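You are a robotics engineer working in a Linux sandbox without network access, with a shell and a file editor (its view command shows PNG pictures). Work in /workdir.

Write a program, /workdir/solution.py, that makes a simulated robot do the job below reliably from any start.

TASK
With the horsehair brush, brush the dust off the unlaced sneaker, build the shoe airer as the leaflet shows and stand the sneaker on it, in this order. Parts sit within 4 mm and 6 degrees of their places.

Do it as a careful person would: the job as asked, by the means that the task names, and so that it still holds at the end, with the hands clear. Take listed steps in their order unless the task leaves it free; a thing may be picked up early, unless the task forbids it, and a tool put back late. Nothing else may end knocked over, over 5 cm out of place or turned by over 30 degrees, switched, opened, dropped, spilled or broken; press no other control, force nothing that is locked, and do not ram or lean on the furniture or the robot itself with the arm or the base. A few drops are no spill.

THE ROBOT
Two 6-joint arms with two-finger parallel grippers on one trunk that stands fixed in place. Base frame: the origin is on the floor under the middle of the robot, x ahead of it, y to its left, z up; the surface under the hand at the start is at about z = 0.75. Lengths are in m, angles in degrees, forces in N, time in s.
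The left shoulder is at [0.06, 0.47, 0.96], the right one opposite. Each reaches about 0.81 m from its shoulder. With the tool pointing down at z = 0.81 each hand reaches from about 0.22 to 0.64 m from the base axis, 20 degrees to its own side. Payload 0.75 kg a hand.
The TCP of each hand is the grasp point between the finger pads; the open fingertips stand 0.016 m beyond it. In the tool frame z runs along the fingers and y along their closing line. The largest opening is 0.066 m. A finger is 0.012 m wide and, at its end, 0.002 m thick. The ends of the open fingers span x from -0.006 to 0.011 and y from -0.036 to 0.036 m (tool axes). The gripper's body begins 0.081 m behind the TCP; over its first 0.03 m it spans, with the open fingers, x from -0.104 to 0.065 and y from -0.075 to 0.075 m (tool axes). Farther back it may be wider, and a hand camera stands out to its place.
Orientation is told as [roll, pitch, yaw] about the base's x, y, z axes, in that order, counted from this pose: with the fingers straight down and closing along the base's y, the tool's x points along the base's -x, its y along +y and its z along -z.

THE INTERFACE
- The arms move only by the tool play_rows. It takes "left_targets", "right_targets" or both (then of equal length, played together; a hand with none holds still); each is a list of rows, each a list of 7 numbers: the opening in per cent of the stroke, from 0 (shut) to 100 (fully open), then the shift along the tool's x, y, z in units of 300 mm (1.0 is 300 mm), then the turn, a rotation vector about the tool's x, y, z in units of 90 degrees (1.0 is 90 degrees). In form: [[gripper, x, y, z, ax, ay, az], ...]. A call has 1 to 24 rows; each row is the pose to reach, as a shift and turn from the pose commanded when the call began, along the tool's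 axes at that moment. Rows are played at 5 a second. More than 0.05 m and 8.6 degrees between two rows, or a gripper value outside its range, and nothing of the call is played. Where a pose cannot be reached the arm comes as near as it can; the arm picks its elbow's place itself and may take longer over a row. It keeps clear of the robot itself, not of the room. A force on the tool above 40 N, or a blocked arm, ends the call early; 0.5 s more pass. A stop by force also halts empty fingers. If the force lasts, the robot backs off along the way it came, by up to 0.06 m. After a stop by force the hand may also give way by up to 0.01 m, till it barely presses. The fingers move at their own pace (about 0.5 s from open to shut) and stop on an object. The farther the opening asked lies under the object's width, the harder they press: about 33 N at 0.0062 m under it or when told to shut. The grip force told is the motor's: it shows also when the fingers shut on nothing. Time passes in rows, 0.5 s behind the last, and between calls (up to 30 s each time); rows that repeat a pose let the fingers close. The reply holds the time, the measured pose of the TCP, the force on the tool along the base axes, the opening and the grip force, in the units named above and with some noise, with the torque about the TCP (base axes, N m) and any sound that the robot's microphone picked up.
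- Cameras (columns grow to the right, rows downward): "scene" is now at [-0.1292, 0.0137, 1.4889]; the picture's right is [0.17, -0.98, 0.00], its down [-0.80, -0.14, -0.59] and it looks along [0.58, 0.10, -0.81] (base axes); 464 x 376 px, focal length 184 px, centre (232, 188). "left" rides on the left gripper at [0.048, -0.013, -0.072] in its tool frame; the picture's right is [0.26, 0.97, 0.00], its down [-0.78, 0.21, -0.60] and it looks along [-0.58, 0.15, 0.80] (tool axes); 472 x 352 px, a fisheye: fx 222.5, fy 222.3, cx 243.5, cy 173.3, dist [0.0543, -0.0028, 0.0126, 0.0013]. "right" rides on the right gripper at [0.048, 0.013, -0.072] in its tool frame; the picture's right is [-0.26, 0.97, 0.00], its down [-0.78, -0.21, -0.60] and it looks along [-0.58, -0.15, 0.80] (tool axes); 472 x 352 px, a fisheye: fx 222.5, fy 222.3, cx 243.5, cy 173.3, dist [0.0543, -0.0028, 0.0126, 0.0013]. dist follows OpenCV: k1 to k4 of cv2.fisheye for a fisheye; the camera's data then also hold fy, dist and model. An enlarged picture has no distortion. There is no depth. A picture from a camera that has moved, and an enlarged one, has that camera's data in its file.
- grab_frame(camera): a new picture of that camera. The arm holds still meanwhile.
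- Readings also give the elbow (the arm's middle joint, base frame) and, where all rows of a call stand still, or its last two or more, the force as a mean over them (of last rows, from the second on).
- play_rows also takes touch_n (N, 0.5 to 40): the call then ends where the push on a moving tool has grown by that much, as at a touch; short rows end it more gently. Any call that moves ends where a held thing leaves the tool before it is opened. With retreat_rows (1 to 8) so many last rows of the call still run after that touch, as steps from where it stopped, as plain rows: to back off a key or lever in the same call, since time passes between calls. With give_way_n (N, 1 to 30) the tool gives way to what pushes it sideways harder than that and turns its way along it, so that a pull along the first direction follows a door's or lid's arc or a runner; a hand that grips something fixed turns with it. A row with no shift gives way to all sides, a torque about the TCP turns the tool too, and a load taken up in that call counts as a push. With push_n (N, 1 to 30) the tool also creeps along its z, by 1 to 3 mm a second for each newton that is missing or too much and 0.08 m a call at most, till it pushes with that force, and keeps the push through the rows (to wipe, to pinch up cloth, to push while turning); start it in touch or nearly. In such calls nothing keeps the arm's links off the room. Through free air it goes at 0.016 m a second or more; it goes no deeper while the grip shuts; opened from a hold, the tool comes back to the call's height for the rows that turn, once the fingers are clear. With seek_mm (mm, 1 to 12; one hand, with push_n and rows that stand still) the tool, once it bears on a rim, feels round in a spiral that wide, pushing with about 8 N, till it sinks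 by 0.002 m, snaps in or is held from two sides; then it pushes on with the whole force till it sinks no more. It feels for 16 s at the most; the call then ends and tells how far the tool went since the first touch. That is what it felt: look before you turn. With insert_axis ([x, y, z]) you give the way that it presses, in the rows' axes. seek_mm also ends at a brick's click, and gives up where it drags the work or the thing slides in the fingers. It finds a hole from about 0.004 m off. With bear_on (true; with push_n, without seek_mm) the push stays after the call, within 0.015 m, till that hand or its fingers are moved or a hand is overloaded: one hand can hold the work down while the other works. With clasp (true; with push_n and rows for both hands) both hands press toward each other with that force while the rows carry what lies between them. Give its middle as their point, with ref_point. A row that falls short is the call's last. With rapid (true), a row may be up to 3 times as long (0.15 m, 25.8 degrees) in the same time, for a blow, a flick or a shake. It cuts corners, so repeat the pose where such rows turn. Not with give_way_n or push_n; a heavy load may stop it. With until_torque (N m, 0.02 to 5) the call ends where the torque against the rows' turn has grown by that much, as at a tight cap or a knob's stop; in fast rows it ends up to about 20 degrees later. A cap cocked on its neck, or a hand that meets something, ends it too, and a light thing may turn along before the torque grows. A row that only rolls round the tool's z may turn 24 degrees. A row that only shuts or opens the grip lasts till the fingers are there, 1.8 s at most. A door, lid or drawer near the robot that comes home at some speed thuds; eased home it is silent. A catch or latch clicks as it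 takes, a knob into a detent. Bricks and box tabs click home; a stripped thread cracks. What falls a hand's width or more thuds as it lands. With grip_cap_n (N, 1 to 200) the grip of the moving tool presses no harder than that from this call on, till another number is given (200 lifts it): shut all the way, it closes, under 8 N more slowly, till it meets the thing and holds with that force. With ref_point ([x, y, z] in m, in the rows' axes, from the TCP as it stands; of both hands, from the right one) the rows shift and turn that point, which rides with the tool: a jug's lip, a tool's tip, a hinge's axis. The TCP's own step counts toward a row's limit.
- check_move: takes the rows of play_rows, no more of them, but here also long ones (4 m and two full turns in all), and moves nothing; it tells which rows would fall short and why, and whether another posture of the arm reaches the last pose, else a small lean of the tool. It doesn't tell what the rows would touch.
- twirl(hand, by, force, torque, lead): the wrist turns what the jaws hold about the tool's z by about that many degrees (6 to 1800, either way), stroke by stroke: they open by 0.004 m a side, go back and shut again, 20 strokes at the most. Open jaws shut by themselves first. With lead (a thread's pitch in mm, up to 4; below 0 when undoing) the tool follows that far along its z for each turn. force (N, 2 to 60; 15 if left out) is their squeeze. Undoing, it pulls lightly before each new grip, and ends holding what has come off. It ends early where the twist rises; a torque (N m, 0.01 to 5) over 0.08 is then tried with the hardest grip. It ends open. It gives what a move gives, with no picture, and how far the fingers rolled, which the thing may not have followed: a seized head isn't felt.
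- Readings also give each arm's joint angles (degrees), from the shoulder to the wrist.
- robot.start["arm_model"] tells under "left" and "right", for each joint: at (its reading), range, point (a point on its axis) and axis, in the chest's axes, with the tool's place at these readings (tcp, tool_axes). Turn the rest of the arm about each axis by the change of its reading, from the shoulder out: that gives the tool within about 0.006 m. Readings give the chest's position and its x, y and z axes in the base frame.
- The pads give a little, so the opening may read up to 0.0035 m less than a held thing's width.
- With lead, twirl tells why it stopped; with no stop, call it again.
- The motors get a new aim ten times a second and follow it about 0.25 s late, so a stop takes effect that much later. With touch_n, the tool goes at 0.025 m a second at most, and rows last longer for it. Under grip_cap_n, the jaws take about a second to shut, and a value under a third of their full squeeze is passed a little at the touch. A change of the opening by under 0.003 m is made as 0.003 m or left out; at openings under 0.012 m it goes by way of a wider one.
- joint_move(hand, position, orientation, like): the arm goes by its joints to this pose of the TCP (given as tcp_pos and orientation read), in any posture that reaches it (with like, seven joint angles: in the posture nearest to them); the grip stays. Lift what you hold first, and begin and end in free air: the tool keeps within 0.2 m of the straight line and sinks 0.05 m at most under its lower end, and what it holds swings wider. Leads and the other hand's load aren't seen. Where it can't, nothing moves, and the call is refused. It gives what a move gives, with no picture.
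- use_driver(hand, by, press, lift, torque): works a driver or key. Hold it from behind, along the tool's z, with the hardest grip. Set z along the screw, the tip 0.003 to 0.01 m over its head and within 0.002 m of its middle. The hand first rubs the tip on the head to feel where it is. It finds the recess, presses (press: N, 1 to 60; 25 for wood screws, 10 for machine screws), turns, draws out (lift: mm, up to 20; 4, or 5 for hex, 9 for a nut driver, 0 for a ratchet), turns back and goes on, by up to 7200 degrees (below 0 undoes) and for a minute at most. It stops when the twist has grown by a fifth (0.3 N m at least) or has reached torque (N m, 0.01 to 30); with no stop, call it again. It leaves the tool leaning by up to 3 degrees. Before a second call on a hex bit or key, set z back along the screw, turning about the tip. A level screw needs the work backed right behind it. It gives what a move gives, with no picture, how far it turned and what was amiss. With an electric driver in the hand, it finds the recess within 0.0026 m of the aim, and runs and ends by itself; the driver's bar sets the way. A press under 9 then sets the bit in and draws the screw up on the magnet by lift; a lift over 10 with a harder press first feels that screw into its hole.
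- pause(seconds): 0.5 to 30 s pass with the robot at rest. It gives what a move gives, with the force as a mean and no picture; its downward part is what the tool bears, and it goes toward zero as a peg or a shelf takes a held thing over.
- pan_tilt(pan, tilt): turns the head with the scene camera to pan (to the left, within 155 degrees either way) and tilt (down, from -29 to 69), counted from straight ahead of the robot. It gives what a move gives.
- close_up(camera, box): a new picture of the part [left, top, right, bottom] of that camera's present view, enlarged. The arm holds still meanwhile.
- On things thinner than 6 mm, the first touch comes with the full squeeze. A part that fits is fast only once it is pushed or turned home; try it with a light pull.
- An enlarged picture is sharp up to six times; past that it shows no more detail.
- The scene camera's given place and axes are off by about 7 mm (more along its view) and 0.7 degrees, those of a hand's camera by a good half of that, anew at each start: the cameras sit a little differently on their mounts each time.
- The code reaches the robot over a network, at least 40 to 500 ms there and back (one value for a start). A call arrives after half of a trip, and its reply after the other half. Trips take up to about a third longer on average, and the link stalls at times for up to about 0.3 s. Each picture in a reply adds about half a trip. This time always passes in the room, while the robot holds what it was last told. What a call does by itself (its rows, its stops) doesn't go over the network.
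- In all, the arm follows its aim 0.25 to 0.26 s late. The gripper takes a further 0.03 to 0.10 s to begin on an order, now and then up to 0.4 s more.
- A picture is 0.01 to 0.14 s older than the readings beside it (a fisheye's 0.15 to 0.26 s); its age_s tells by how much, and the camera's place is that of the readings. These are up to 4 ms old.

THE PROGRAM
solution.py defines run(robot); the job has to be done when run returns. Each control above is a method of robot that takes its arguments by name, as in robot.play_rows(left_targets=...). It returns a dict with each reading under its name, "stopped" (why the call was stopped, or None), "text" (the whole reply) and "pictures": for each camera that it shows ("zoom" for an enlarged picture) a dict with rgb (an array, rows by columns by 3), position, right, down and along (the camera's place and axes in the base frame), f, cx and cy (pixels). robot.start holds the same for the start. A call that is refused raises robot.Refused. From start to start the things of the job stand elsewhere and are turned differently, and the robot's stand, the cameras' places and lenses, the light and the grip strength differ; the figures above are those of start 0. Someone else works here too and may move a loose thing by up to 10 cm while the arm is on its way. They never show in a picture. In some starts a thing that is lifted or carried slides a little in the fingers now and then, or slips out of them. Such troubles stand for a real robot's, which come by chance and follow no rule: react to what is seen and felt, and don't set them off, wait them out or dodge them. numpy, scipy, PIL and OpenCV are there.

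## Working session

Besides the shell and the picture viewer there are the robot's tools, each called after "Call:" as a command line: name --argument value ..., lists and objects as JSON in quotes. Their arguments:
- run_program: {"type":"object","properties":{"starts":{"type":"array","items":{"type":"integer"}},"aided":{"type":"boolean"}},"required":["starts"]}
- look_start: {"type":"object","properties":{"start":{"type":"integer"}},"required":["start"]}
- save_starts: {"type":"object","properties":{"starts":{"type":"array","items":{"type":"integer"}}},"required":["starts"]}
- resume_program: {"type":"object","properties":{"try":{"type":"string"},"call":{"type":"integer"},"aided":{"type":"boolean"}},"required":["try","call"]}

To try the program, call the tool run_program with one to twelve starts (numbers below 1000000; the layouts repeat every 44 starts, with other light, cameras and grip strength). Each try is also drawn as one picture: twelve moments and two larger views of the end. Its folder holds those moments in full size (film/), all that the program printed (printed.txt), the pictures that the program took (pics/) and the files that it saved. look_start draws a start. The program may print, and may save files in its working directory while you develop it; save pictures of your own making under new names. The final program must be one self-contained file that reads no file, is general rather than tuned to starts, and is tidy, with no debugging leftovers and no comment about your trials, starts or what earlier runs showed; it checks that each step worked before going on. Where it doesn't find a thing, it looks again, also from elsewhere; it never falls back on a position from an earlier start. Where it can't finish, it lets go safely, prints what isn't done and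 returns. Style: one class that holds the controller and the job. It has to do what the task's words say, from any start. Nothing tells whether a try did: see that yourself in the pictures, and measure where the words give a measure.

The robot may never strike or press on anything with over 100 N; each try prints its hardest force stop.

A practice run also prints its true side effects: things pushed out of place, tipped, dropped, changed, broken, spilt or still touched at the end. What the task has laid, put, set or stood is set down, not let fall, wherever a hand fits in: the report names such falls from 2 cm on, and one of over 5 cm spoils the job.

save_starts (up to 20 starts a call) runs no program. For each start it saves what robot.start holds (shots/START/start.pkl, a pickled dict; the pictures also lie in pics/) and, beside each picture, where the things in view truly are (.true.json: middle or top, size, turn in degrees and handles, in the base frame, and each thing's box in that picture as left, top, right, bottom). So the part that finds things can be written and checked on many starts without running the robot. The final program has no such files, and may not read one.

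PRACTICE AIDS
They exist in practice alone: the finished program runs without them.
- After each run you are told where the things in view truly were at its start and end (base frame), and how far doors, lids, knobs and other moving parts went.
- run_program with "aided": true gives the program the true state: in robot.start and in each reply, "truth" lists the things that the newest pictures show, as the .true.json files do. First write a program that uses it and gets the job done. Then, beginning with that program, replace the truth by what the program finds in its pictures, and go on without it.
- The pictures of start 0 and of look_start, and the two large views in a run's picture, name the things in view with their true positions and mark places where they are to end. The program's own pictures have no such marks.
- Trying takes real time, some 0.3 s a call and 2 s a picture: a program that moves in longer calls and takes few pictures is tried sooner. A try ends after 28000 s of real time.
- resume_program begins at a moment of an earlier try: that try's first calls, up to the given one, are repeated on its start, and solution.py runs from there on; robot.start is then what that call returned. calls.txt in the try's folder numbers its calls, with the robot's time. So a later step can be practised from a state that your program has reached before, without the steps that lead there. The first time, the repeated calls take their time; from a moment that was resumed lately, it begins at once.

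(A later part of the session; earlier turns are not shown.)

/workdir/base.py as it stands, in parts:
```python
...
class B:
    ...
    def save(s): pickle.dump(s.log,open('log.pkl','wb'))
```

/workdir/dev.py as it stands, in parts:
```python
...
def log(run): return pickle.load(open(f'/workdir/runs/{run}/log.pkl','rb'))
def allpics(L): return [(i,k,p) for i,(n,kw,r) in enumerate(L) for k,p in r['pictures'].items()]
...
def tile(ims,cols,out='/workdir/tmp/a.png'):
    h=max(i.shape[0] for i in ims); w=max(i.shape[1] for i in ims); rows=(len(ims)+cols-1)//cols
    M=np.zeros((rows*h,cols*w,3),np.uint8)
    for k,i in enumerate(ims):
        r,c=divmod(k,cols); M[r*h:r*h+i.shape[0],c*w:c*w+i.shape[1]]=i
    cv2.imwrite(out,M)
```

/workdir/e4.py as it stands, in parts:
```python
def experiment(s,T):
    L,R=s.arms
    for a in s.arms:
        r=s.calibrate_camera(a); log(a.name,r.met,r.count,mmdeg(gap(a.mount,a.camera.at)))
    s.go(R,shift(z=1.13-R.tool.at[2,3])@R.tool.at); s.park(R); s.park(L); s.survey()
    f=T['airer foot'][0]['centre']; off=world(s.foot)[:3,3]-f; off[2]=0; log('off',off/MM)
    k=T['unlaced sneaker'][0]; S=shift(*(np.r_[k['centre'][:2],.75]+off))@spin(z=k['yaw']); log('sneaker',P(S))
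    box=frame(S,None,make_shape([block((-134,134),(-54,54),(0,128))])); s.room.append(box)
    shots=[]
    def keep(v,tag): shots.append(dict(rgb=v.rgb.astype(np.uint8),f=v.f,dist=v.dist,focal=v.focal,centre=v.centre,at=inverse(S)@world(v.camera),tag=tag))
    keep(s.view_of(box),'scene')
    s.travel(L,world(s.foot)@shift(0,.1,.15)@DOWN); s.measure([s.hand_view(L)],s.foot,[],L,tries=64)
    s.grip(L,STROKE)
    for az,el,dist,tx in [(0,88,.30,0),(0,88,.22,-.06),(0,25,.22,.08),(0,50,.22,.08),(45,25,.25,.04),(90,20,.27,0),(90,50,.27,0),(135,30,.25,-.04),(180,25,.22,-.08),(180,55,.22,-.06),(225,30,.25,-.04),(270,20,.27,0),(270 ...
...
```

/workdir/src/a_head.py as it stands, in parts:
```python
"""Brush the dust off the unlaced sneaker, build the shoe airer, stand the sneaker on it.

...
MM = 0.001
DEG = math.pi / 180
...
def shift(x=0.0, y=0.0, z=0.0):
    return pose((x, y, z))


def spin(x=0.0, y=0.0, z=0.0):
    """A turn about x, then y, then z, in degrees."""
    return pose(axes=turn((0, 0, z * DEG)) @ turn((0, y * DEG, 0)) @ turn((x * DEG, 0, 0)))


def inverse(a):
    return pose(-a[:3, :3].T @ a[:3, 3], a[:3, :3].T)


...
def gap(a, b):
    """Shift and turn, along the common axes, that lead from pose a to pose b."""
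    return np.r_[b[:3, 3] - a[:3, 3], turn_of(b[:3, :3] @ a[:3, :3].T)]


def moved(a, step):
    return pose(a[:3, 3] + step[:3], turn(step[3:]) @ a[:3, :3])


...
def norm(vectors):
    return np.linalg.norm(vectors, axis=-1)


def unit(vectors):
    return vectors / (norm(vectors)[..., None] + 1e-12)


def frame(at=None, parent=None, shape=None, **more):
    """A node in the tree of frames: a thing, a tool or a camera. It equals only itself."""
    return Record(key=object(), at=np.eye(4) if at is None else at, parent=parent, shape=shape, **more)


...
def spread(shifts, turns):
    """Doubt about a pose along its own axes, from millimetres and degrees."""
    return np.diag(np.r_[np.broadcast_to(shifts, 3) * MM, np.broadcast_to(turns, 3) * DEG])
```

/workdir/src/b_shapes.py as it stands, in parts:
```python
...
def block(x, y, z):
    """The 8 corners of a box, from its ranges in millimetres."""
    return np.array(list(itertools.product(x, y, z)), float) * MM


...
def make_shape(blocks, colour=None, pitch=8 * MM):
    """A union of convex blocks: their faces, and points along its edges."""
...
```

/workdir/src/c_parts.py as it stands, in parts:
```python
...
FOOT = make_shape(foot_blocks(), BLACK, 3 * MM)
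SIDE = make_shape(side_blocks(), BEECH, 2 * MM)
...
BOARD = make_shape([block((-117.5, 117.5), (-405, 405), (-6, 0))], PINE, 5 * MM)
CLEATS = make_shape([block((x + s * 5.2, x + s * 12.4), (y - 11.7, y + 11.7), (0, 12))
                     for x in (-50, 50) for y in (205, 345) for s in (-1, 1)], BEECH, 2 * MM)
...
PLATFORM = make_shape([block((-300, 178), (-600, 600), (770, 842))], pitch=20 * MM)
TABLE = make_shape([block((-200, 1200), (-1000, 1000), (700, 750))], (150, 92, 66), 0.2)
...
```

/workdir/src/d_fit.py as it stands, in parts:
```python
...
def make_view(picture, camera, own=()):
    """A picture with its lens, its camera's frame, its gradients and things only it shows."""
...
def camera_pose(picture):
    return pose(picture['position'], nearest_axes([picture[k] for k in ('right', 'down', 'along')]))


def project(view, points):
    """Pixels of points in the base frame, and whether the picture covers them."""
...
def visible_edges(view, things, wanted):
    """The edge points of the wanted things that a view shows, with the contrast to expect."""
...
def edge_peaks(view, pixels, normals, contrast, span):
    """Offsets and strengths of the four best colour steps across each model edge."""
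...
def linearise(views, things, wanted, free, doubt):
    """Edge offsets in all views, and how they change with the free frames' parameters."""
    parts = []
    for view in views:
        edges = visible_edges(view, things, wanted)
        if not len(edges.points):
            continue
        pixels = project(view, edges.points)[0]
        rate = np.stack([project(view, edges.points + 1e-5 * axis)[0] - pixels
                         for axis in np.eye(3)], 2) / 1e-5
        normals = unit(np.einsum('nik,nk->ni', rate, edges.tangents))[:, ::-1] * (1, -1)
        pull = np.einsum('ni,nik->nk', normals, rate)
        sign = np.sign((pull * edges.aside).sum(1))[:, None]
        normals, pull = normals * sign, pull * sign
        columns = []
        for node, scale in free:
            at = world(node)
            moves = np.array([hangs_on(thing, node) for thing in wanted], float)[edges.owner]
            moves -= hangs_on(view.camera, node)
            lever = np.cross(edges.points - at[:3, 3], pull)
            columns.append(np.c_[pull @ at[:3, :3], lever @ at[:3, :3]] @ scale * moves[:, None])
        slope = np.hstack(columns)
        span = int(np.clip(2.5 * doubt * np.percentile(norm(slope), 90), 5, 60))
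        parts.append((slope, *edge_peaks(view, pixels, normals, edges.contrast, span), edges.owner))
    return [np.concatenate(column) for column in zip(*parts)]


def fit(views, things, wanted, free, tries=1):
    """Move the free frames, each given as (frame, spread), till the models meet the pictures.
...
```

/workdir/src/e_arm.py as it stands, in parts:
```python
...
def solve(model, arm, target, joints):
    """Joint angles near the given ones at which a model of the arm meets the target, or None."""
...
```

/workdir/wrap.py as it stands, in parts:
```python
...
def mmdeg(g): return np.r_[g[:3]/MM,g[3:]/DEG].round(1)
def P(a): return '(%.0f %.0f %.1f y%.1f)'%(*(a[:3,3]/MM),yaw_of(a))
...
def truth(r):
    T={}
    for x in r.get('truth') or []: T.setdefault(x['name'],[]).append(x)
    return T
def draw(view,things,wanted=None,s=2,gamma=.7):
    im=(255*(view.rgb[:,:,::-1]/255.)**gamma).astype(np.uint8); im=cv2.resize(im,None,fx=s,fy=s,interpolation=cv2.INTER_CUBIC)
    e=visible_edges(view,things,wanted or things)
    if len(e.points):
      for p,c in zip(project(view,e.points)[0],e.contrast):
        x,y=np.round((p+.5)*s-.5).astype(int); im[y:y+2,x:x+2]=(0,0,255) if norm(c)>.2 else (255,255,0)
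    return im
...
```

View /workdir/tmp/a.png

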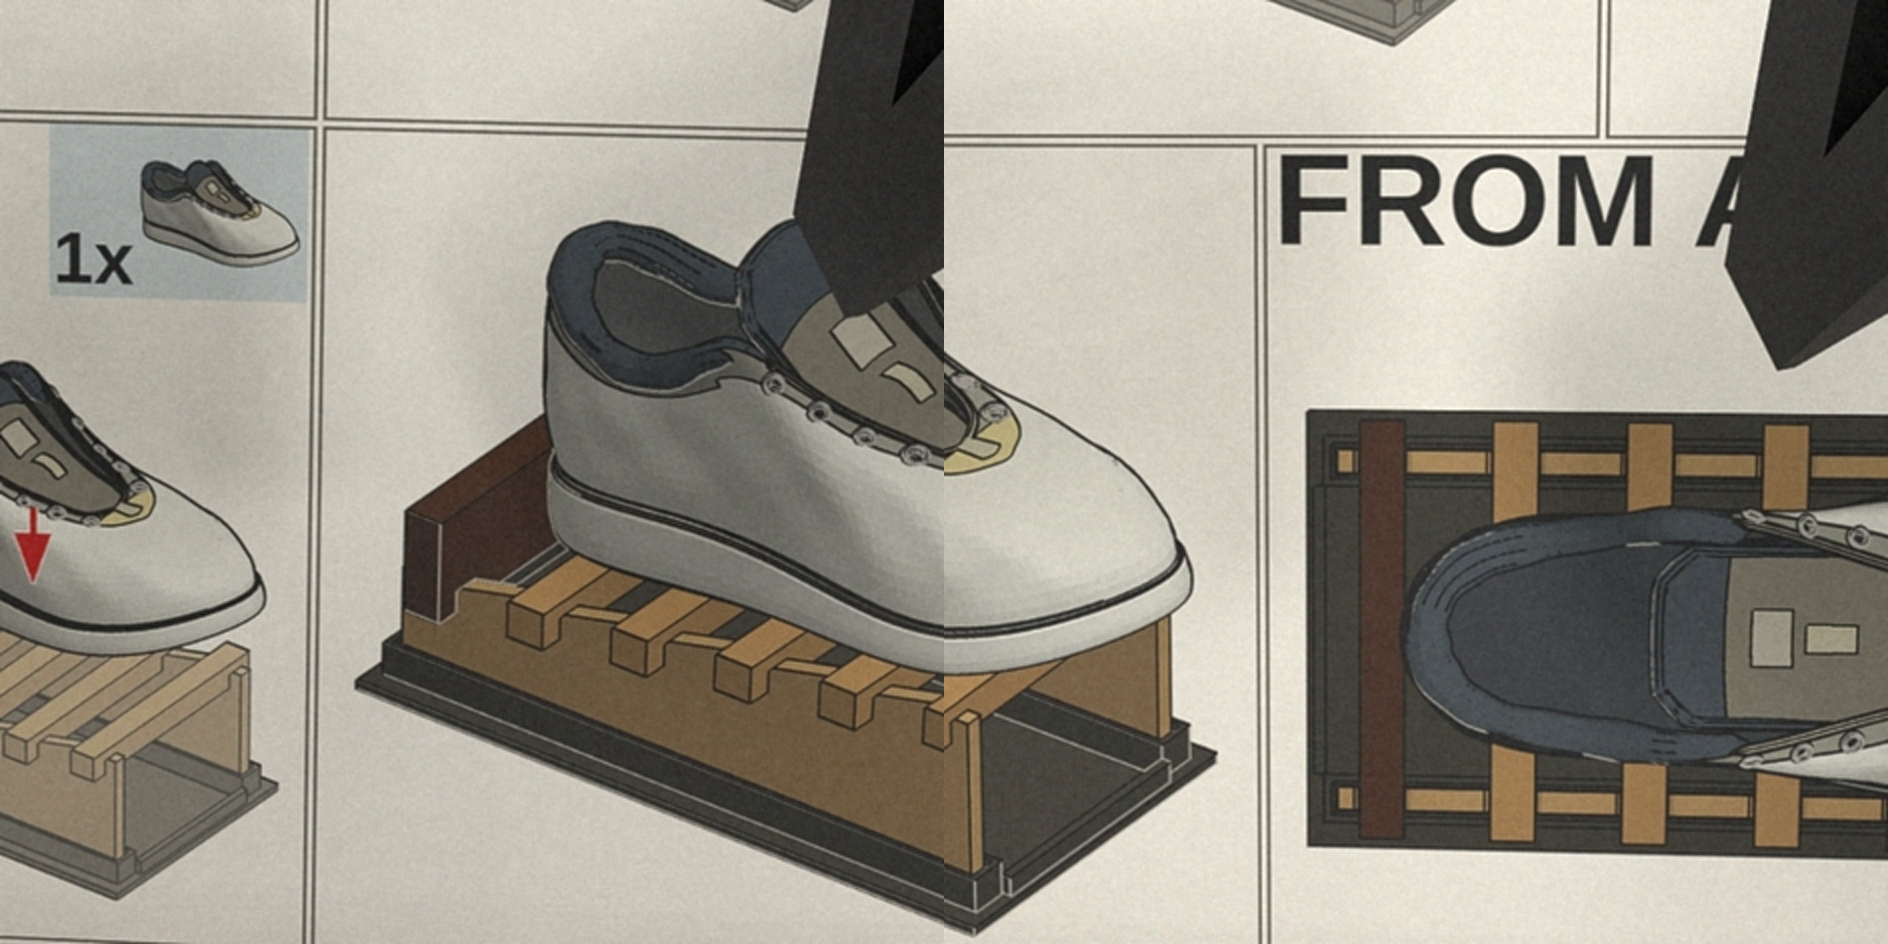

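```bash
cd /workdir; ./py -c "
from dev import *
S=pickle.load(open('runs/012_start11/shots.pkl','rb'))
def e(im,box,s):
    im=im[box[1]:box[3],box[0]:box[2],::-1].astype(np.float32); im=cv2.resize(im,None,fx=s,fy=s,interpolation=cv2.INTER_CUBIC)
    return np.uint8(np.clip((im-90)*1.9,0,255))
tile([e(S[6]['rgb'],(130,20,350,260),3),e(S[0]['rgb'],(230,120,450,310),3),e(S[22]['rgb'],(70,110,290,350),3)],3)"
```

```text
(no output)
```

View /workdir/tmp/a.png

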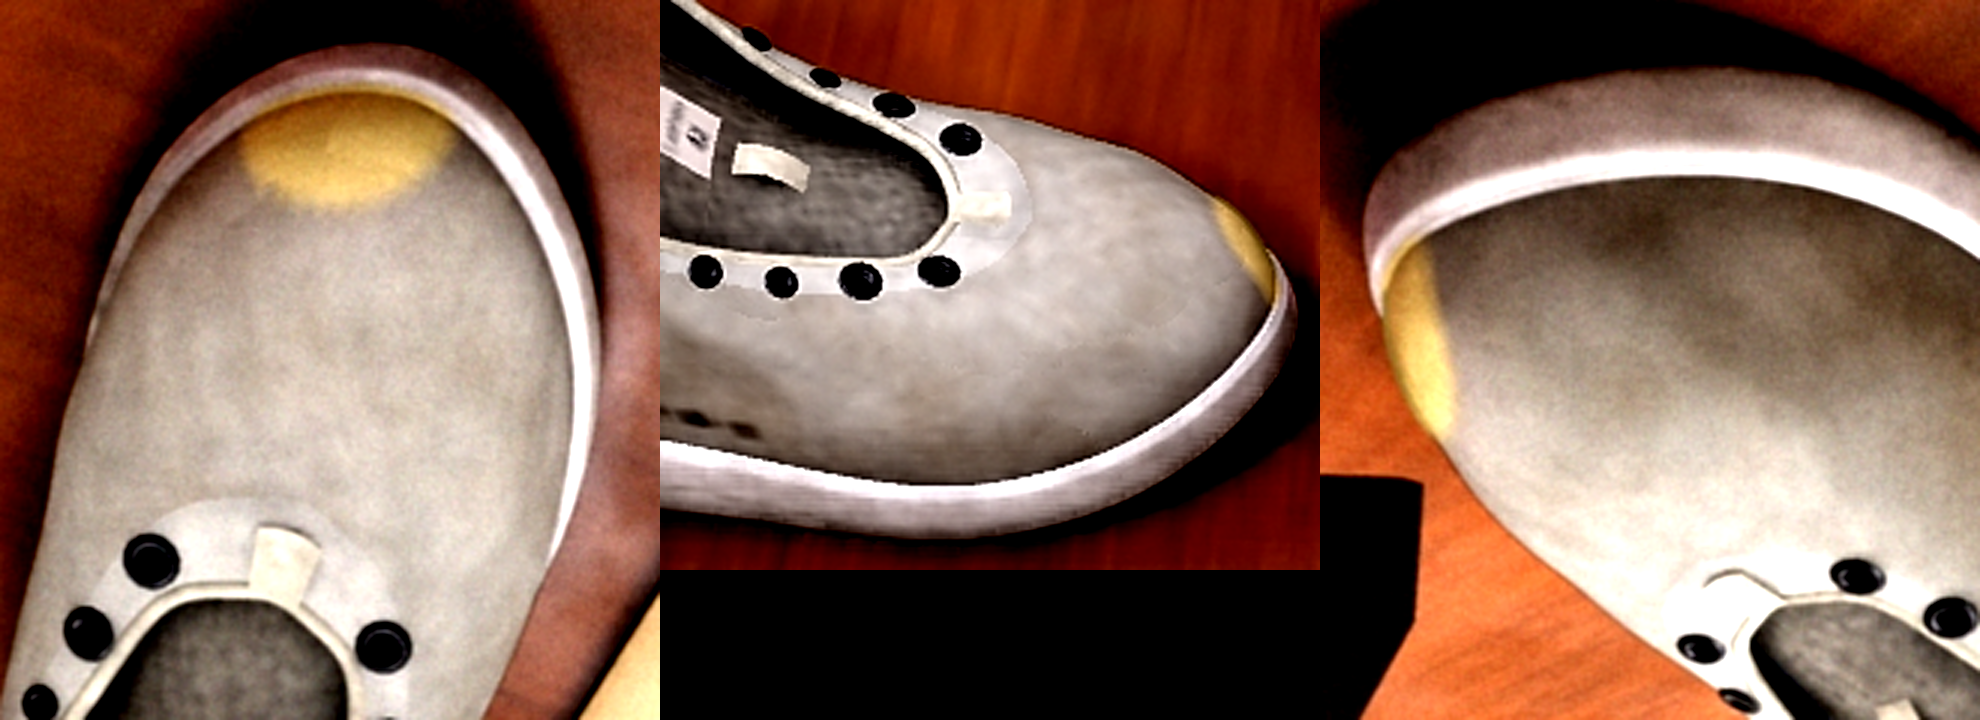

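```bash
cd /workdir; ./py -c "
from dev import *
S=pickle.load(open('runs/012_start11/shots.pkl','rb'))
def e(im,box,s):
    im=im[box[1]:box[3],box[0]:box[2],::-1].astype(np.float32); im=cv2.resize(im,None,fx=s,fy=s,interpolation=cv2.INTER_CUBIC)
    return np.uint8(np.clip((im-np.median(im,axis=(0,1)))*3+128,0,255))
ims=[e(S[0]['rgb'],(220,130,450,290),4)]
for st,box in ((0,None),(12,None),(17,None)):
    L=log(f'006_start{st}'); P=[p for i,k,p in allpics(L)]; im=P[8]['rgb']; m=(im.min(2)>120)&(np.ptp(im,axis=2)<25); ys,xs=np.nonzero(m); cx,cy=int(np.median(xs)),int(np.median(ys)); cx=np.clip(cx,115,349)
    ims.append(e(im,(cx-115,cy-90,cx+115,cy+70),4))
tile(ims,2)"
```

```text
(no output)
```

View /workdir/tmp/a.png

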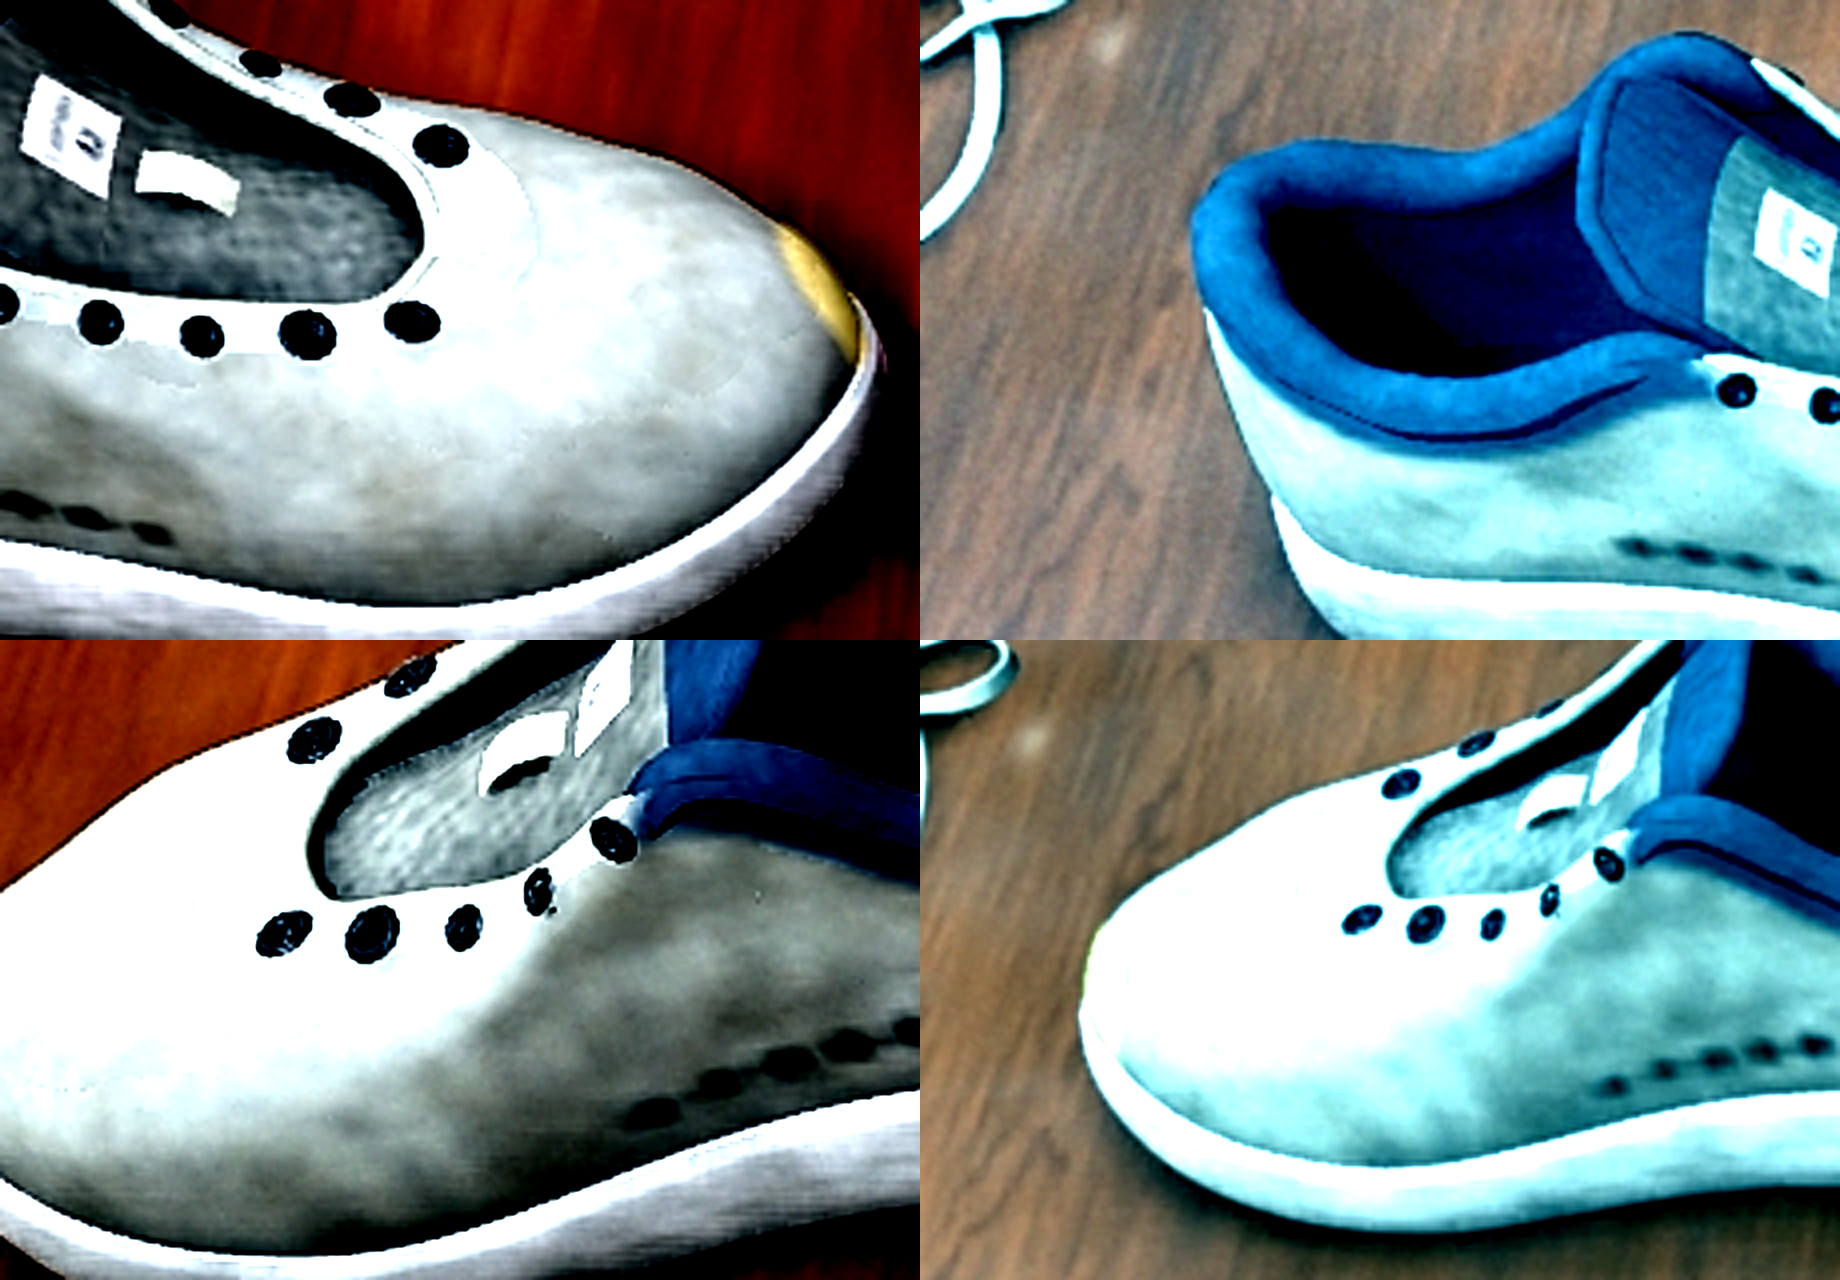

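```bash
cd /workdir; ./py -c "
from dev import *
S=pickle.load(open('runs/012_start11/shots.pkl','rb'))
def e(im,box,s,g=14):
    im=im[box[1]:box[3],box[0]:box[2]].astype(np.float32).mean(2); h=im-cv2.medianBlur(im,5); im=cv2.resize(h,None,fx=s,fy=s,interpolation=cv2.INTER_CUBIC)
    return np.repeat(np.uint8(np.clip(im*g+128,0,255))[...,None],3,2)
ims=[e(S[0]['rgb'],(150,120,450,300),3,20)]
L=log(f'006_start12'); P=[p for i,k,p in allpics(L)]; ims.append(e(P[8]['rgb'],(40,90,340,290),3,20))
ims.append(e(S[6]['rgb'],(100,20,400,260),3,8)); ims.append(e(S[20]['rgb'],(20,100,320,300),3,8))
tile(ims,2)"
```

```text
(no output)
```

View /workdir/tmp/a.png

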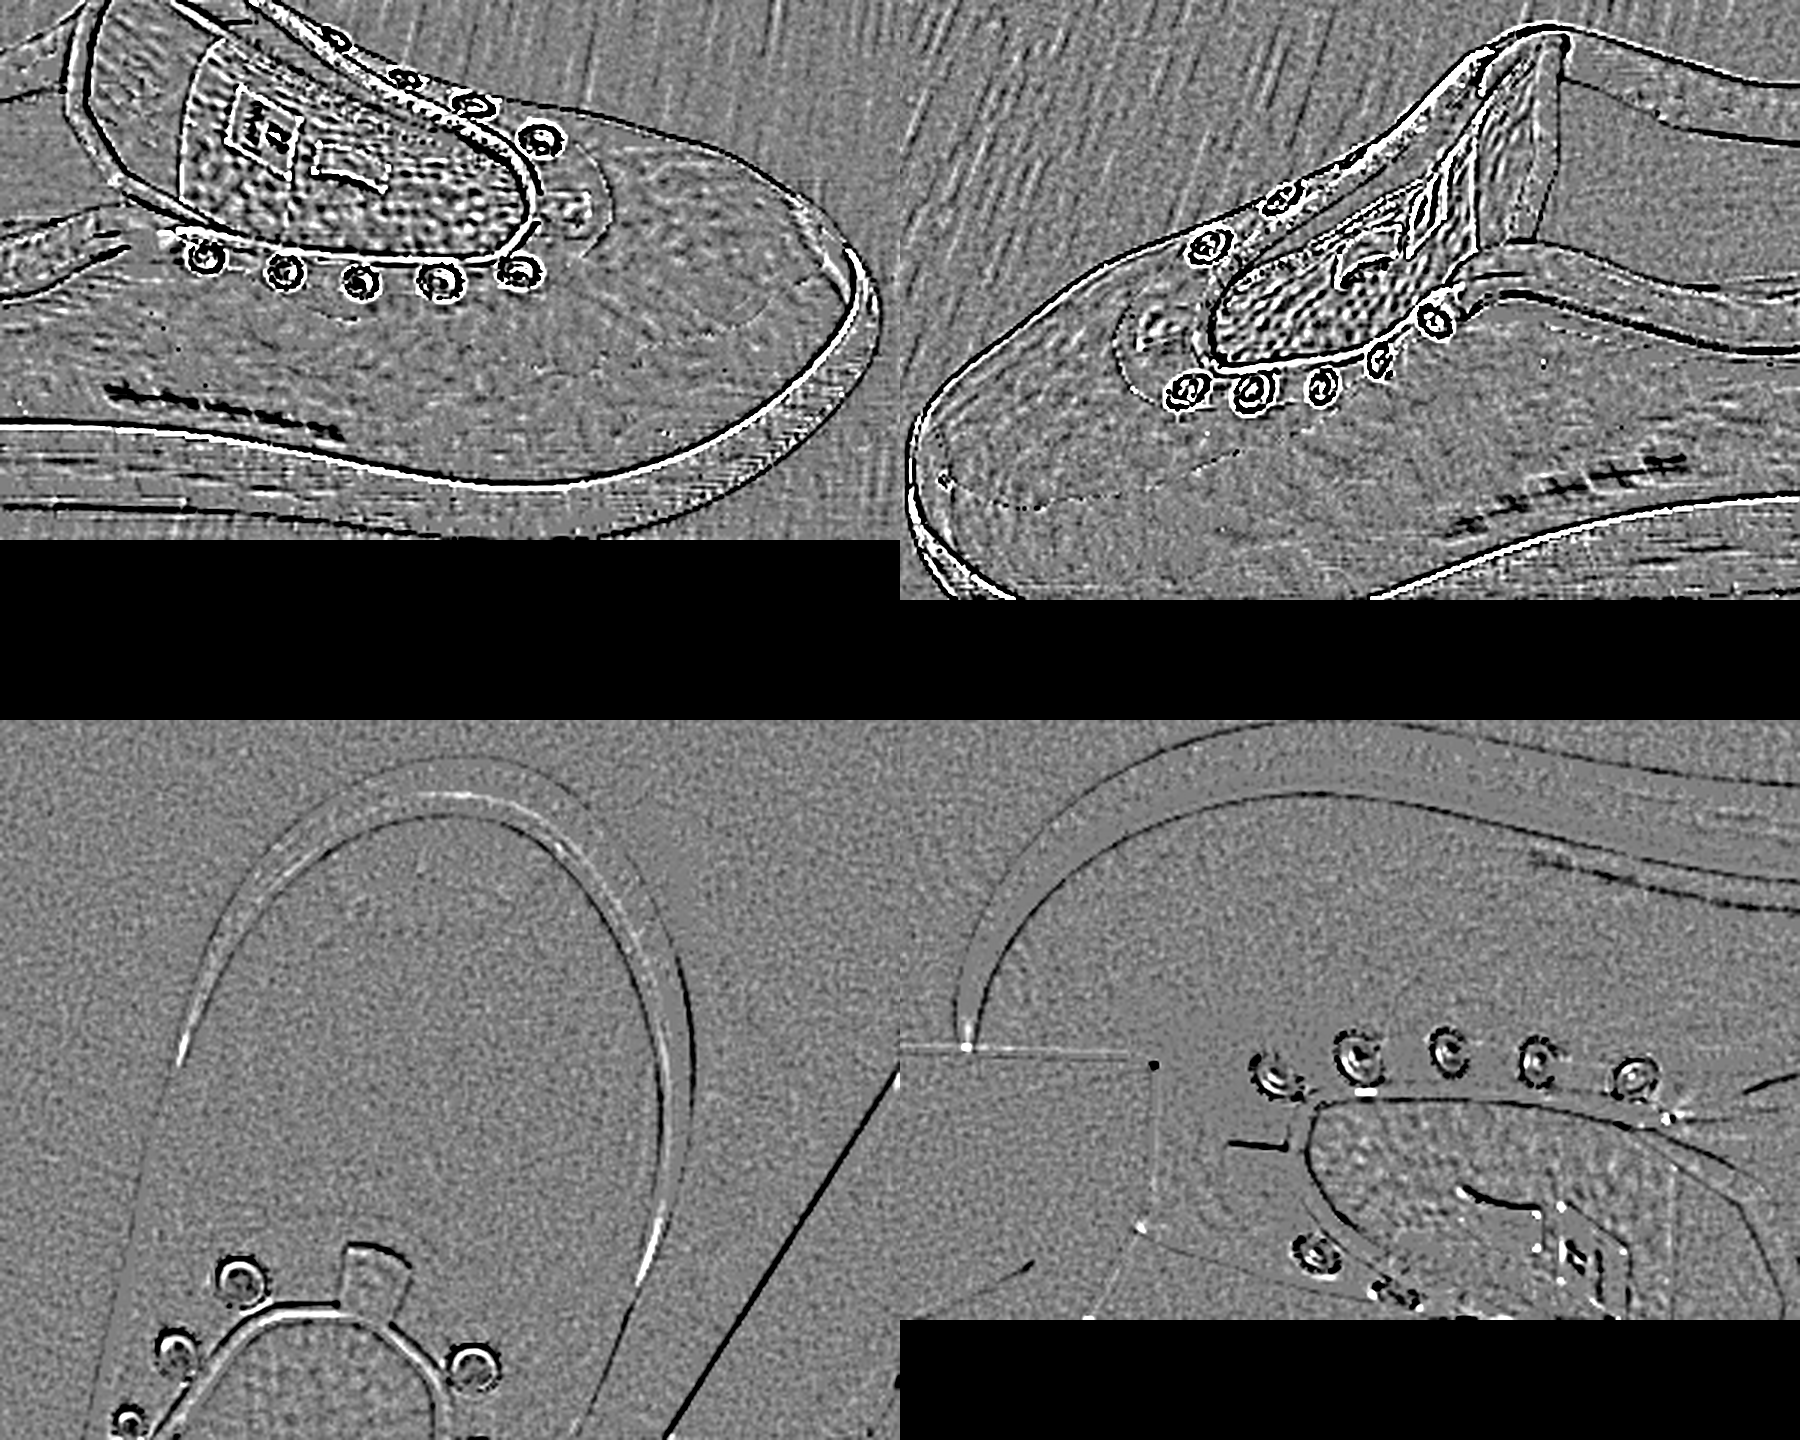

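```bash
cd /workdir; cat > snk0.py <<'E'
from dev import *
S=pickle.load(open('runs/012_start11/shots.pkl','rb'))
def V(s):
    p=dict(rgb=s['rgb'],f=s['f'],cx=s['centre'][0]+.5,cy=s['centre'][1]+.5); return make_view(p,frame(s['at'].copy()))
VS={k:V(s) for k,s in enumerate(S) if s['dist'] is None}
def ray(v,px):
    d=np.r_[(np.array(px,float)-v.centre)/v.focal,1]; return v.camera.at[:3,3],unit(v.camera.at[:3,:3]@d)
def tri(obs):
    A=0;b=0
    for k,px in obs.items():
        o,d=ray(VS[k],px); M=np.eye(3)-np.outer(d,d); A=A+M; b=b+M@o
    X=np.linalg.solve(A,b); return X,[float(norm(project(VS[k],X)[0]-px).round(1)) for k,px in obs.items()]
OFF={0:(0,0),2:(472,0),4:(944,0),6:(1416,0),8:(0,472),10:(472,472),12:(944,472),14:(1416,472),16:(0,944),18:(472,944),20:(944,944),22:(1416,944)}
def T(**o): 
    return tri({int(k[1:]):np.array(p)-OFF[int(k[1:])] for k,p in o.items()})
if __name__=='__main__':
  for n,r in dict(L1=T(v2=(680,183),v4=(1128,67),v6=(1597,207),v8=(332,629),v0=(329,166),v20=(1103,1222)),
    L2=T(v2=(668,211),v4=(1112,108),v6=(1575,232),v8=(300,629),v0=(307,155),v20=(1131,1234)),
    L3=T(v2=(657,238),v4=(1101,150),v6=(1560,259),v8=(267,633),v0=(285,146)),
    L4=T(v2=(655,263),v4=(1091,190),v6=(1544,282),v8=(237,640),v0=(262,132)),
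    L5=T(v8=(204,655),v6=(1528,318),v4=(1081,224)),
    R1=T(v2=(750,182),v4=(1231,65),v6=(1674,236),v8=(347,706),v0=(323,211),v20=(1090,1164),v22=(1665,1246)),
    R2=T(v2=(762,210),v4=(1248,107),v6=(1674,268),v8=(324,732),v0=(297,214),v20=(1118,1156),v22=(1696,1260)),
    R3=T(v2=(772,238),v4=(1264,146),v6=(1673,297),v8=(301,755),v0=(271,214),v20=(1147,1155),v22=(1723,1276),v18=(675,1217)),
    R4=T(v2=(775,262),v4=(1274,183),v6=(1666,320),v8=(281,774),v0=(245,210),v20=(1177,1158),v22=(1743,1294),v18=(703,1229)),
    R5=T(v0=(219,206),v20=(1209,1163),v22=(1764,1312),v18=(734,1244)),
    label=T(v2=(716,279),v4=(1181,204),v6=(1599,324),v8=(244,727),v0=(237,163),v20=(1195,1220),v22=(1703,1323)),
    patch=T(v6=(1660,68),v8=(434,588),v0=(425,202),v22=(1519,1166)),
    tongue=T(v2=(716,346),v4=(1182,293),v8=(170,745),v20=(1267,1245))).items(): print(n,r[0]/MM,r[1])
  # carve
  g=np.stack(np.meshgrid(np.arange(-145,146,1.5),np.arange(-66,67,1.5),np.arange(0,140,1.5),indexing='ij'),-1)*MM; keep=np.ones(g.shape[:3],bool); P=g.reshape(-1,3); ims=[]
  for k,v in VS.items():
    c=cv2.GaussianBlur(v.rgb,(0,0),1); bg=((c[...,0]-c[...,2])/(c[...,0]+10)>.3)&(c[...,0]>40)
    yel=np.zeros_like(bg); p=project(v,np.array([.125,.012,.045]))[0]; cv2.circle(yel.view(np.uint8),(int(p[0]),int(p[1])),40,1,-1); bg&=~(yel&(c[...,1]/(c[...,0]+1)>.8))
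    px,ok=project(v,P); ij=np.round(px[ok]).astype(int); o=np.zeros(len(P),bool); o[ok]=bg[ij[:,1],ij[:,0]]; keep&=~o.reshape(keep.shape)
  np.save('tmp/vox.npy',keep)
  for x in list(range(-134,135,12))+[132]:
    i=int(round((x+145)/1.5)); out=[]
    for z in (3,12,24,36,48,60,72,84,96,108,120):
        j=np.flatnonzero(keep[i,:,int(z/1.5)]); out.append('%4d%4d'%(-66+1.5*j[0],-66+1.5*j[-1]) if len(j) else ' '*8)
    print('%4d|'%x,'|'.join(out))
E
./py snk0.py
```

```text
L1 [51.42 21.67 68.51] [1.5, 2.4, 0.8, 2.2, 0.6, 1.2]
L2 [34.43 28.86 73.07] [0.6, 3.7, 1.5, 1.7, 0.7, 2.7]
L3 [17.92 34.03 79.16] [2.8, 1.2, 4.2, 2.2, 1.9]
L4 [ 2.37 37.76 87.11] [1.8, 3.8, 1.7, 2.8, 1.7]
L5 [-14.61  40.   101.74] [4.9, 2.9, 1.4]
R1 [ 52.09 -22.74  68.29] [2.4, 2.8, 1.4, 2.3, 1.2, 1.8, 0.9]
R2 [ 35.11 -30.42  73.15] [2.3, 2.7, 1.6, 1.1, 1.3, 2.5, 1.2]
R3 [ 18.43 -36.44  79.53] [2.8, 3.1, 0.9, 1.5, 1.8, 1.5, 1.1, 1.8]
R4 [  3.24 -39.17  86.47] [0.8, 3.6, 4.2, 0.7, 0.2, 2.6, 1.6, 1.7]
R5 [-12.87 -43.31  95.67] [1.5, 1.6, 0.5, 1.2]
label [-7.14 -1.4  94.29] [1.2, 3.3, 1.6, 2.3, 1.3, 5.5, 1.6]
patch [119.15  14.35  36.85] [3.4, 0.9, 1.1, 1.6]
tongue [-45.34   1.73 103.68] [6.3, 12.7, 12.4, 6.2]
-134|         | -13   6| -12   6|  -9   3|  -9  -1|  -7   0|  -6  -1|  -3  -3|        |        |        
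-122|  -25  27| -31  28| -31  28| -31  28| -28  28| -28  28| -27  25| -25  19| -22  15| -13   6|        
-110|  -34  34| -37  34| -37  34| -36  33| -34  33| -34  33| -34  31| -33  31| -28  27| -21  -4|        
 -98|  -37  39| -40  37| -39  37| -37  34| -39  36| -37  36| -37  34| -55  34| -57  21| -25  -4|        
 -86|  -39  39| -42  40| -40  39| -40  39| -40  39| -40  37| -39  37| -66  34| -58   9| -27 -22| -18 -12
 -74|  -40  37| -45  39| -43  40| -43  42| -43  40| -43  40| -42  39| -66  39| -58   0|        |        
 -62|  -40  37| -45  39| -45  42| -46  43| -45  42| -45  42| -45  42| -63  40| -37  34|        |        
 -50|  -40  37| -46  39| -49  40| -48  43| -48  45| -46  43| -48  43| -63  42| -42  40| -34  31|        
 -38|  -42  37| -48  39| -51  40| -51  43| -49  45| -66  46| -63  45| -64  45| -45  43| -36  42| -30  25
 -26|  -42  37| -49  39| -54  42| -52  43| -51  45| -66  45| -66  45| -58  43| -43  42| -39  40| -61  27
 -14|  -45  39| -51  40| -55  43| -54  45| -52  46| -66  45| -66  43| -60  42| -42  40| -22  31| -64  19
  -2|  -46  40| -52  42| -57  45| -54  46| -52  46| -49  43| -66  42| -43  40| -34  31| -24  18| -66 -55
  10|  -49  45| -54  46| -55  48| -54  46| -51  45| -49  43| -46  42| -39  31| -31 -21|        |        
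  22|  -49  48| -55  49| -54  49| -52  48| -49  46| -48  43| -43  39| -36   9|        |        |        
  34|  -51  51| -55  51| -54  49| -52  46| -49  45| -45  43| -37  33| -30 -12|        |        |        
  46|  -52  52| -55  51| -54  49| -51  48| -48  46| -42  42| -34  22|        |        |        |        
  58|  -51  52| -54  52| -52  49| -49  48| -46  46| -39  39| -30   7|        |        |        |        
  70|  -49  52| -52  52| -51  49| -48  46| -43  45| -34  33| -25 -13|        |        |        |        
  82|  -43  49| -48  49| -46  48| -43  45| -37  40| -28  27| -21 -13|        |        |        | -58 -57
  94|  -36  46| -43  46| -42  43| -39  42| -30  34|  -6  19|        |        |        |        |        
 106|  -24  39| -34  40| -34  39| -30  36| -19  25|        |        |        |        |        | -60 -58
 118|   -4  27| -21  30| -24  30| -16  21|   3  13|        |        | -66 -66| -63 -63|        |        
 130|         |        |  -3  13|        |        |        |        |        |        |        |        
 132|         |        |        |        |        |        |        |        |        |        |        
```

```bash
cd /workdir; cat > snk1.py <<'E'
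from snk0 import *
def loft(low, high):
    return [np.array([(ring[k + i][0], ring[k + i][1 + j], ring[k + i][3]) for i in (0, 1) for j in (0, 1) for ring in (low, high)], float) * MM for k in range(len(low) - 1)]
R=np.array([
[(-130,-8,8,4),(-124,-21,21,2),(-110,-33,32,1),(-86,-38,37,1),(-55,-39,36,1),(-20,-42,37,1),(15,-48,46,1),(50,-52,51,1),(80,-45,49,3),(105,-28,39,8),(120,-10,27,13),(129,2,12,16)],
[(-134,-10,8,26),(-126,-24,23,26),(-110,-36,34,26),(-86,-41,39,25),(-55,-43,39,24),(-20,-46,41,22),(15,-52,47,20),(50,-54,52,20),(80,-48,49,22),(105,-33,41,26),(122,-15,27,29),(132,0,12,31)],
[(-131,-8,8,60),(-124,-21,21,60),(-110,-32,32,60),(-86,-39,38,58),(-55,-43,42,55),(-20,-46,45,55),(15,-46,45,52),(50,-44,45,46),(80,-38,41,44),(103,-24,32,41),(116,-8,21,39),(124,2,11,37)],
[(-127,-7,7,88),(-121,-18,18,88),(-108,-29,29,80),(-86,-35,35,72),(-55,-41,40,76),(-20,-42,41,94),(15,-36,35,81),(50,-22,22,69),(78,-16,20,59),(98,-10,16,52),(110,-2,12,45),(118,4,8,40)]],float)
C=np.array([[(-129,0,8,86),(-120,0,21,85),(-108,16,31,78),(-86,24,37,70),(-55,30,43,74),(-30,33,44,86),(-17,36,43,94)],
[(-127,0,7,103),(-117,0,19,102),(-106,17,29,95),(-86,25,36,86),(-58,31,42,89),(-35,34,43,103),(-19,37,42,105)]],float)
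TG=np.array([[(-30,-29,29,96),(-21,-29,29,102)],[(-44,-24,24,120),(-37,-24,24,125)]],float)
EY=np.array([(51.7,22.2,68.4),(34.8,29.6,73.1),(18.2,35.2,79.3),(2.8,38.5,86.8),(-13,42,96)])
def unpack(p):
    a,b,c=R.size,R.size+C.size,R.size+C.size+TG.size; return p[:a].reshape(R.shape),p[a:b].reshape(C.shape),p[b:c].reshape(TG.shape),p[c:].reshape(-1,3)
def blocks(p):
    r,c,t,e=unpack(p); col=loft(*c)+loft(*t); col+=[b*(1,-1,1) for b in col[:-1]]
    ey=[block((x-3.2,x+3.2),(s*y-2.6,s*y+2.6),(z-2,z+2.5)) for x,y,z in e for s in (1,-1)]
    ins=loft(r[3,1:6]*(1,.8,.8,1)-(0,0,0,3),r[3,1:6]*(1,.8,.8,1)+(0,0,0,2))
    return [loft(r[0],r[1]),loft(r[1],r[2])+loft(r[2],r[3]),col,ey,ins]
COL=[(225,220,220),(185,180,172),(70,82,104),(40,40,42),(18,20,26)]
def edges_of(B):
    c=np.array(B).reshape(-1,2,2,2,3); return np.vstack([c.take(0,a).reshape(-1,3) for a in (1,2,3)]),np.vstack([c.take(1,a).reshape(-1,3) for a in (1,2,3)])
if __name__=='__main__':
  for st in (4,8,12,17,0):
    L=log(f'006_start{st}'); P=[p for i,k,p in allpics(L)]; Tr=truth(L[0][2]); head=frame(camera_pose(P[3])); Vs=[make_view(p,head) for p in P[3:]]
    f=Tr['airer foot'][0]['centre']; B=frame(shift(f[0],f[1],.756),None,BOARD); F=frame(None,B,FOOT); Cl=frame(None,B,CLEATS); Sd=[frame(shift(x,.275),B,SIDE) for x in (-.05,.05)]
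    fit(Vs[1:5],[frame(shape=TABLE),frame(shape=PLATFORM),B,F,Cl]+Sd,[F,B,Cl]+Sd,[(head,spread([6,6,12],.6))],64)
    k=Tr['unlaced sneaker'][0]; v=Vs[5]; v.camera=frame(inverse(shift(*k['centre'][:2],.75)@spin(z=k['yaw']))@head.at); VS[100+st]=v
  homes={k:v.camera.at.copy() for k,v in VS.items()}
  p0=np.r_[R.ravel(),C.ravel(),TG.ravel(),EY.ravel()]; p=p0.copy(); n=len(p); table=frame(shift(z=-.75),None,TABLE)
  E0=[np.array(edges_of(b)) for b in blocks(p0)]; D=[np.stack([np.array(edges_of(blocks(p0+d)[k]))-E0[k] for d in np.eye(n)],-1) for k in range(5)]
  sig=np.full(n,5.); r_,c_,t_,e_=unpack(sig); r_[:,2:-3,0]=.3; r_[0,2:8,3]=.7; c_[:,:2,1]=.01; c_[:,2:5,0]=1; e_[:]=1; r_[2,:,3]=2
  H0=np.diag(1/sig**2); idx=unpack(np.arange(n))
  for arr in idx[:2]:
    for ring in arr:
      for col in ring.T:
        for a,b in zip(col,col[1:]): w=np.zeros(n); w[a]=1; w[b]=-1; H0+=np.outer(w,w)/2.5**2
  for it in range(12):
    W=[frame(None,None,make_shape(b,c,2*MM)) for b,c in zip(blocks(p),COL)]; EE=[np.array(edges_of(b)) for b in blocks(p)]; H=H0.copy(); rhs=-H0@(p-p0); keep=[]; out=[]
    for k,v in VS.items():
        e=visible_edges(v,[table]+W,W[:4]); px=project(v,e.points)[0]
        rate=np.stack([project(v,e.points+1e-5*a)[0]-px for a in np.eye(3)],2)/1e-5
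        nn=unit(np.einsum('nik,nk->ni',rate,e.tangents))[:,::-1]*(1,-1); pull=np.einsum('ni,nik->nk',nn,rate); sg=np.sign((pull*e.aside).sum(1))[:,None]; nn*=sg; pull*=sg
        pl,st,signed=edge_peaks(v,px,nn,e.contrast,16); wd=max(1.5,6-it*.6)
        b=st*np.exp(-.5*(pl/wd)**2); tot=b.sum(1)+.1; Rr=(b*pl).sum(1)/(tot-.1+1e-9); Wt=(1-.1/tot)*np.where(signed,1,.1)*.08
        out.append(((st*(abs(pl)<2)).max(1)>.3)[signed].mean())
        J=np.zeros((len(px),n))
        for o in set(e.owner):
            m=e.owner==o; q=e.points[m]; a,bb=EE[o]; d=bb-a
            tt=(((q[:,None]-a)*d).sum(2)/((d*d).sum(1)+1e-15)).clip(0,1); j=norm(a+tt[...,None]*d-q[:,None]).argmin(1); tt=tt[np.arange(len(q)),j][:,None,None]
            J[m]=np.einsum('nkp,nk->np',D[o][0][j]*(1-tt)+D[o][1][j]*tt,pull[m])
        sc=np.r_[[1.2*MM]*3,[.3*DEG]*3] if k<100 else np.r_[2*MM,2*MM,.5*MM,.1*DEG,.1*DEG,.7*DEG]
        Jc=-np.c_[pull,np.cross(e.points,pull)]*sc; cur=gap(np.eye(4),v.camera.at@inverse(homes[k]))/sc
        J=np.c_[J,Jc]; N=(J.T*Wt)@J; g=J.T@(Wt*Rr); Ci=np.linalg.inv(N[n:,n:]+np.eye(6)); g[n:]-=cur
        H+=N[:n,:n]-N[:n,n:]@Ci@N[n:,:n]; rhs+=g[:n]-N[:n,n:]@Ci@g[n:]; keep.append((v,Ci,g[n:],N[n:,:n],sc))
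    dp=np.linalg.solve(H,rhs); p+=dp
    for v,Ci,g,N,sc in keep: v.camera.at=moved(np.eye(4),sc*(Ci@(g-N@dp)))@v.camera.at
    print(it,np.abs(dp).max().round(2),np.mean(out).round(2))
  print(np.round(out,2)); print({k:mmdeg(gap(np.eye(4),v.camera.at@inverse(homes[k]))).round(1).tolist() for k,v in VS.items() if k>=100 or k==0})
  for a in unpack(p): print(np.round(a).astype(int).tolist())
  pickle.dump((p,{k:v.camera.at for k,v in VS.items()}),open('tmp/snk.pkl','wb'))
  tile([cv2.resize(draw(VS[k],[table]+W,W[:4],gamma=1),None,fx=.7,fy=.7,interpolation=cv2.INTER_AREA) for k in (0,2,8,18,104,112)],3)
E
./py snk1.py
```

```text
0 5.65 0.38
1 8.03 0.46
2 2.71 0.55
3 2.41 0.59
4 3.74 0.61
5 2.31 0.63
6 2.4 0.62
7 1.17 0.62
8 3.0 0.63
9 1.89 0.63
10 2.06 0.65
11 1.48 0.64
[0.69 0.71 0.57 0.49 0.61 0.6  0.49 0.58 0.61 0.6  0.65 0.64 0.74 0.75 0.7  0.71 0.75]
{0: [0.6, 0.5, -0.2, -0.1, 0.0, -0.2], 104: [-3.3, 1.6, -0.1, 0.0, -0.0, -0.5], 108: [-2.7, -0.3, -0.2, 0.0, -0.0, -0.4], 112: [-2.6, 2.0, -0.2, -0.0, -0.0, -0.2], 117: [-2.5, 2.0, -0.2, -0.0, -0.0, -0.5], 100: [-1.6, -0.4, -0.0, -0.0, -0.0, -0.1]}
[[[-134, -10, 11, 6], [-127, -24, 25, 4], [-110, -36, 37, 1], [-86, -39, 40, 1], [-55, -40, 38, 1], [-20, -43, 38, 2], [15, -49, 47, 1], [50, -53, 54, 1], [80, -48, 52, 3], [107, -32, 41, 7], [122, -14, 28, 12], [131, -2, 13, 15]], [[-132, -8, 8, 30], [-125, -23, 23, 31], [-110, -34, 35, 31], [-86, -37, 38, 30], [-55, -37, 36, 30], [-20, -40, 36, 27], [15, -47, 44, 22], [50, -50, 51, 19], [80, -45, 49, 21], [106, -31, 42, 25], [122, -15, 28, 28], [130, 0, 13, 29]], [[-133, -9, 9, 60], [-126, -23, 22, 60], [-110, -35, 33, 60], [-86, -40, 37, 58], [-55, -44, 39, 54], [-20, -48, 42, 55], [15, -49, 46, 51], [50, -49, 49, 46], [80, -42, 47, 44], [105, -28, 36, 41], [118, -11, 24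, 39], [126, 0, 14, 37]], [[-132, -7, 7, 87], [-124, -18, 18, 90], [-108, -28, 29, 82], [-86, -34, 34, 74], [-55, -39, 38, 80], [-20, -40, 39, 99], [15, -35, 33, 81], [50, -22, 21, 69], [78, -17, 19, 62], [101, -11, 16, 58], [114, -3, 12, 50], [123, 2, 8, 44]]]
[[[-127, 0, 10, 92], [-120, 0, 23, 88], [-108, 18, 33, 80], [-87, 28, 39, 75], [-55, 33, 40, 80], [-32, 36, 39, 93], [-18, 37, 40, 99]], [[-127, 0, 11, 103], [-113, 0, 23, 105], [-106, 17, 32, 93], [-85, 25, 39, 81], [-58, 30, 43, 88], [-37, 31, 44, 105], [-19, 33, 42, 109]]]
[[[-26, -29, 33, 98], [-20, -30, 30, 105]], [[-42, -25, 25, 124], [-40, -23, 24, 123]]]
[[51, 22, 67], [35, 29, 72], [18, 34, 78], [3, 38, 86], [-13, 41, 96]]
```

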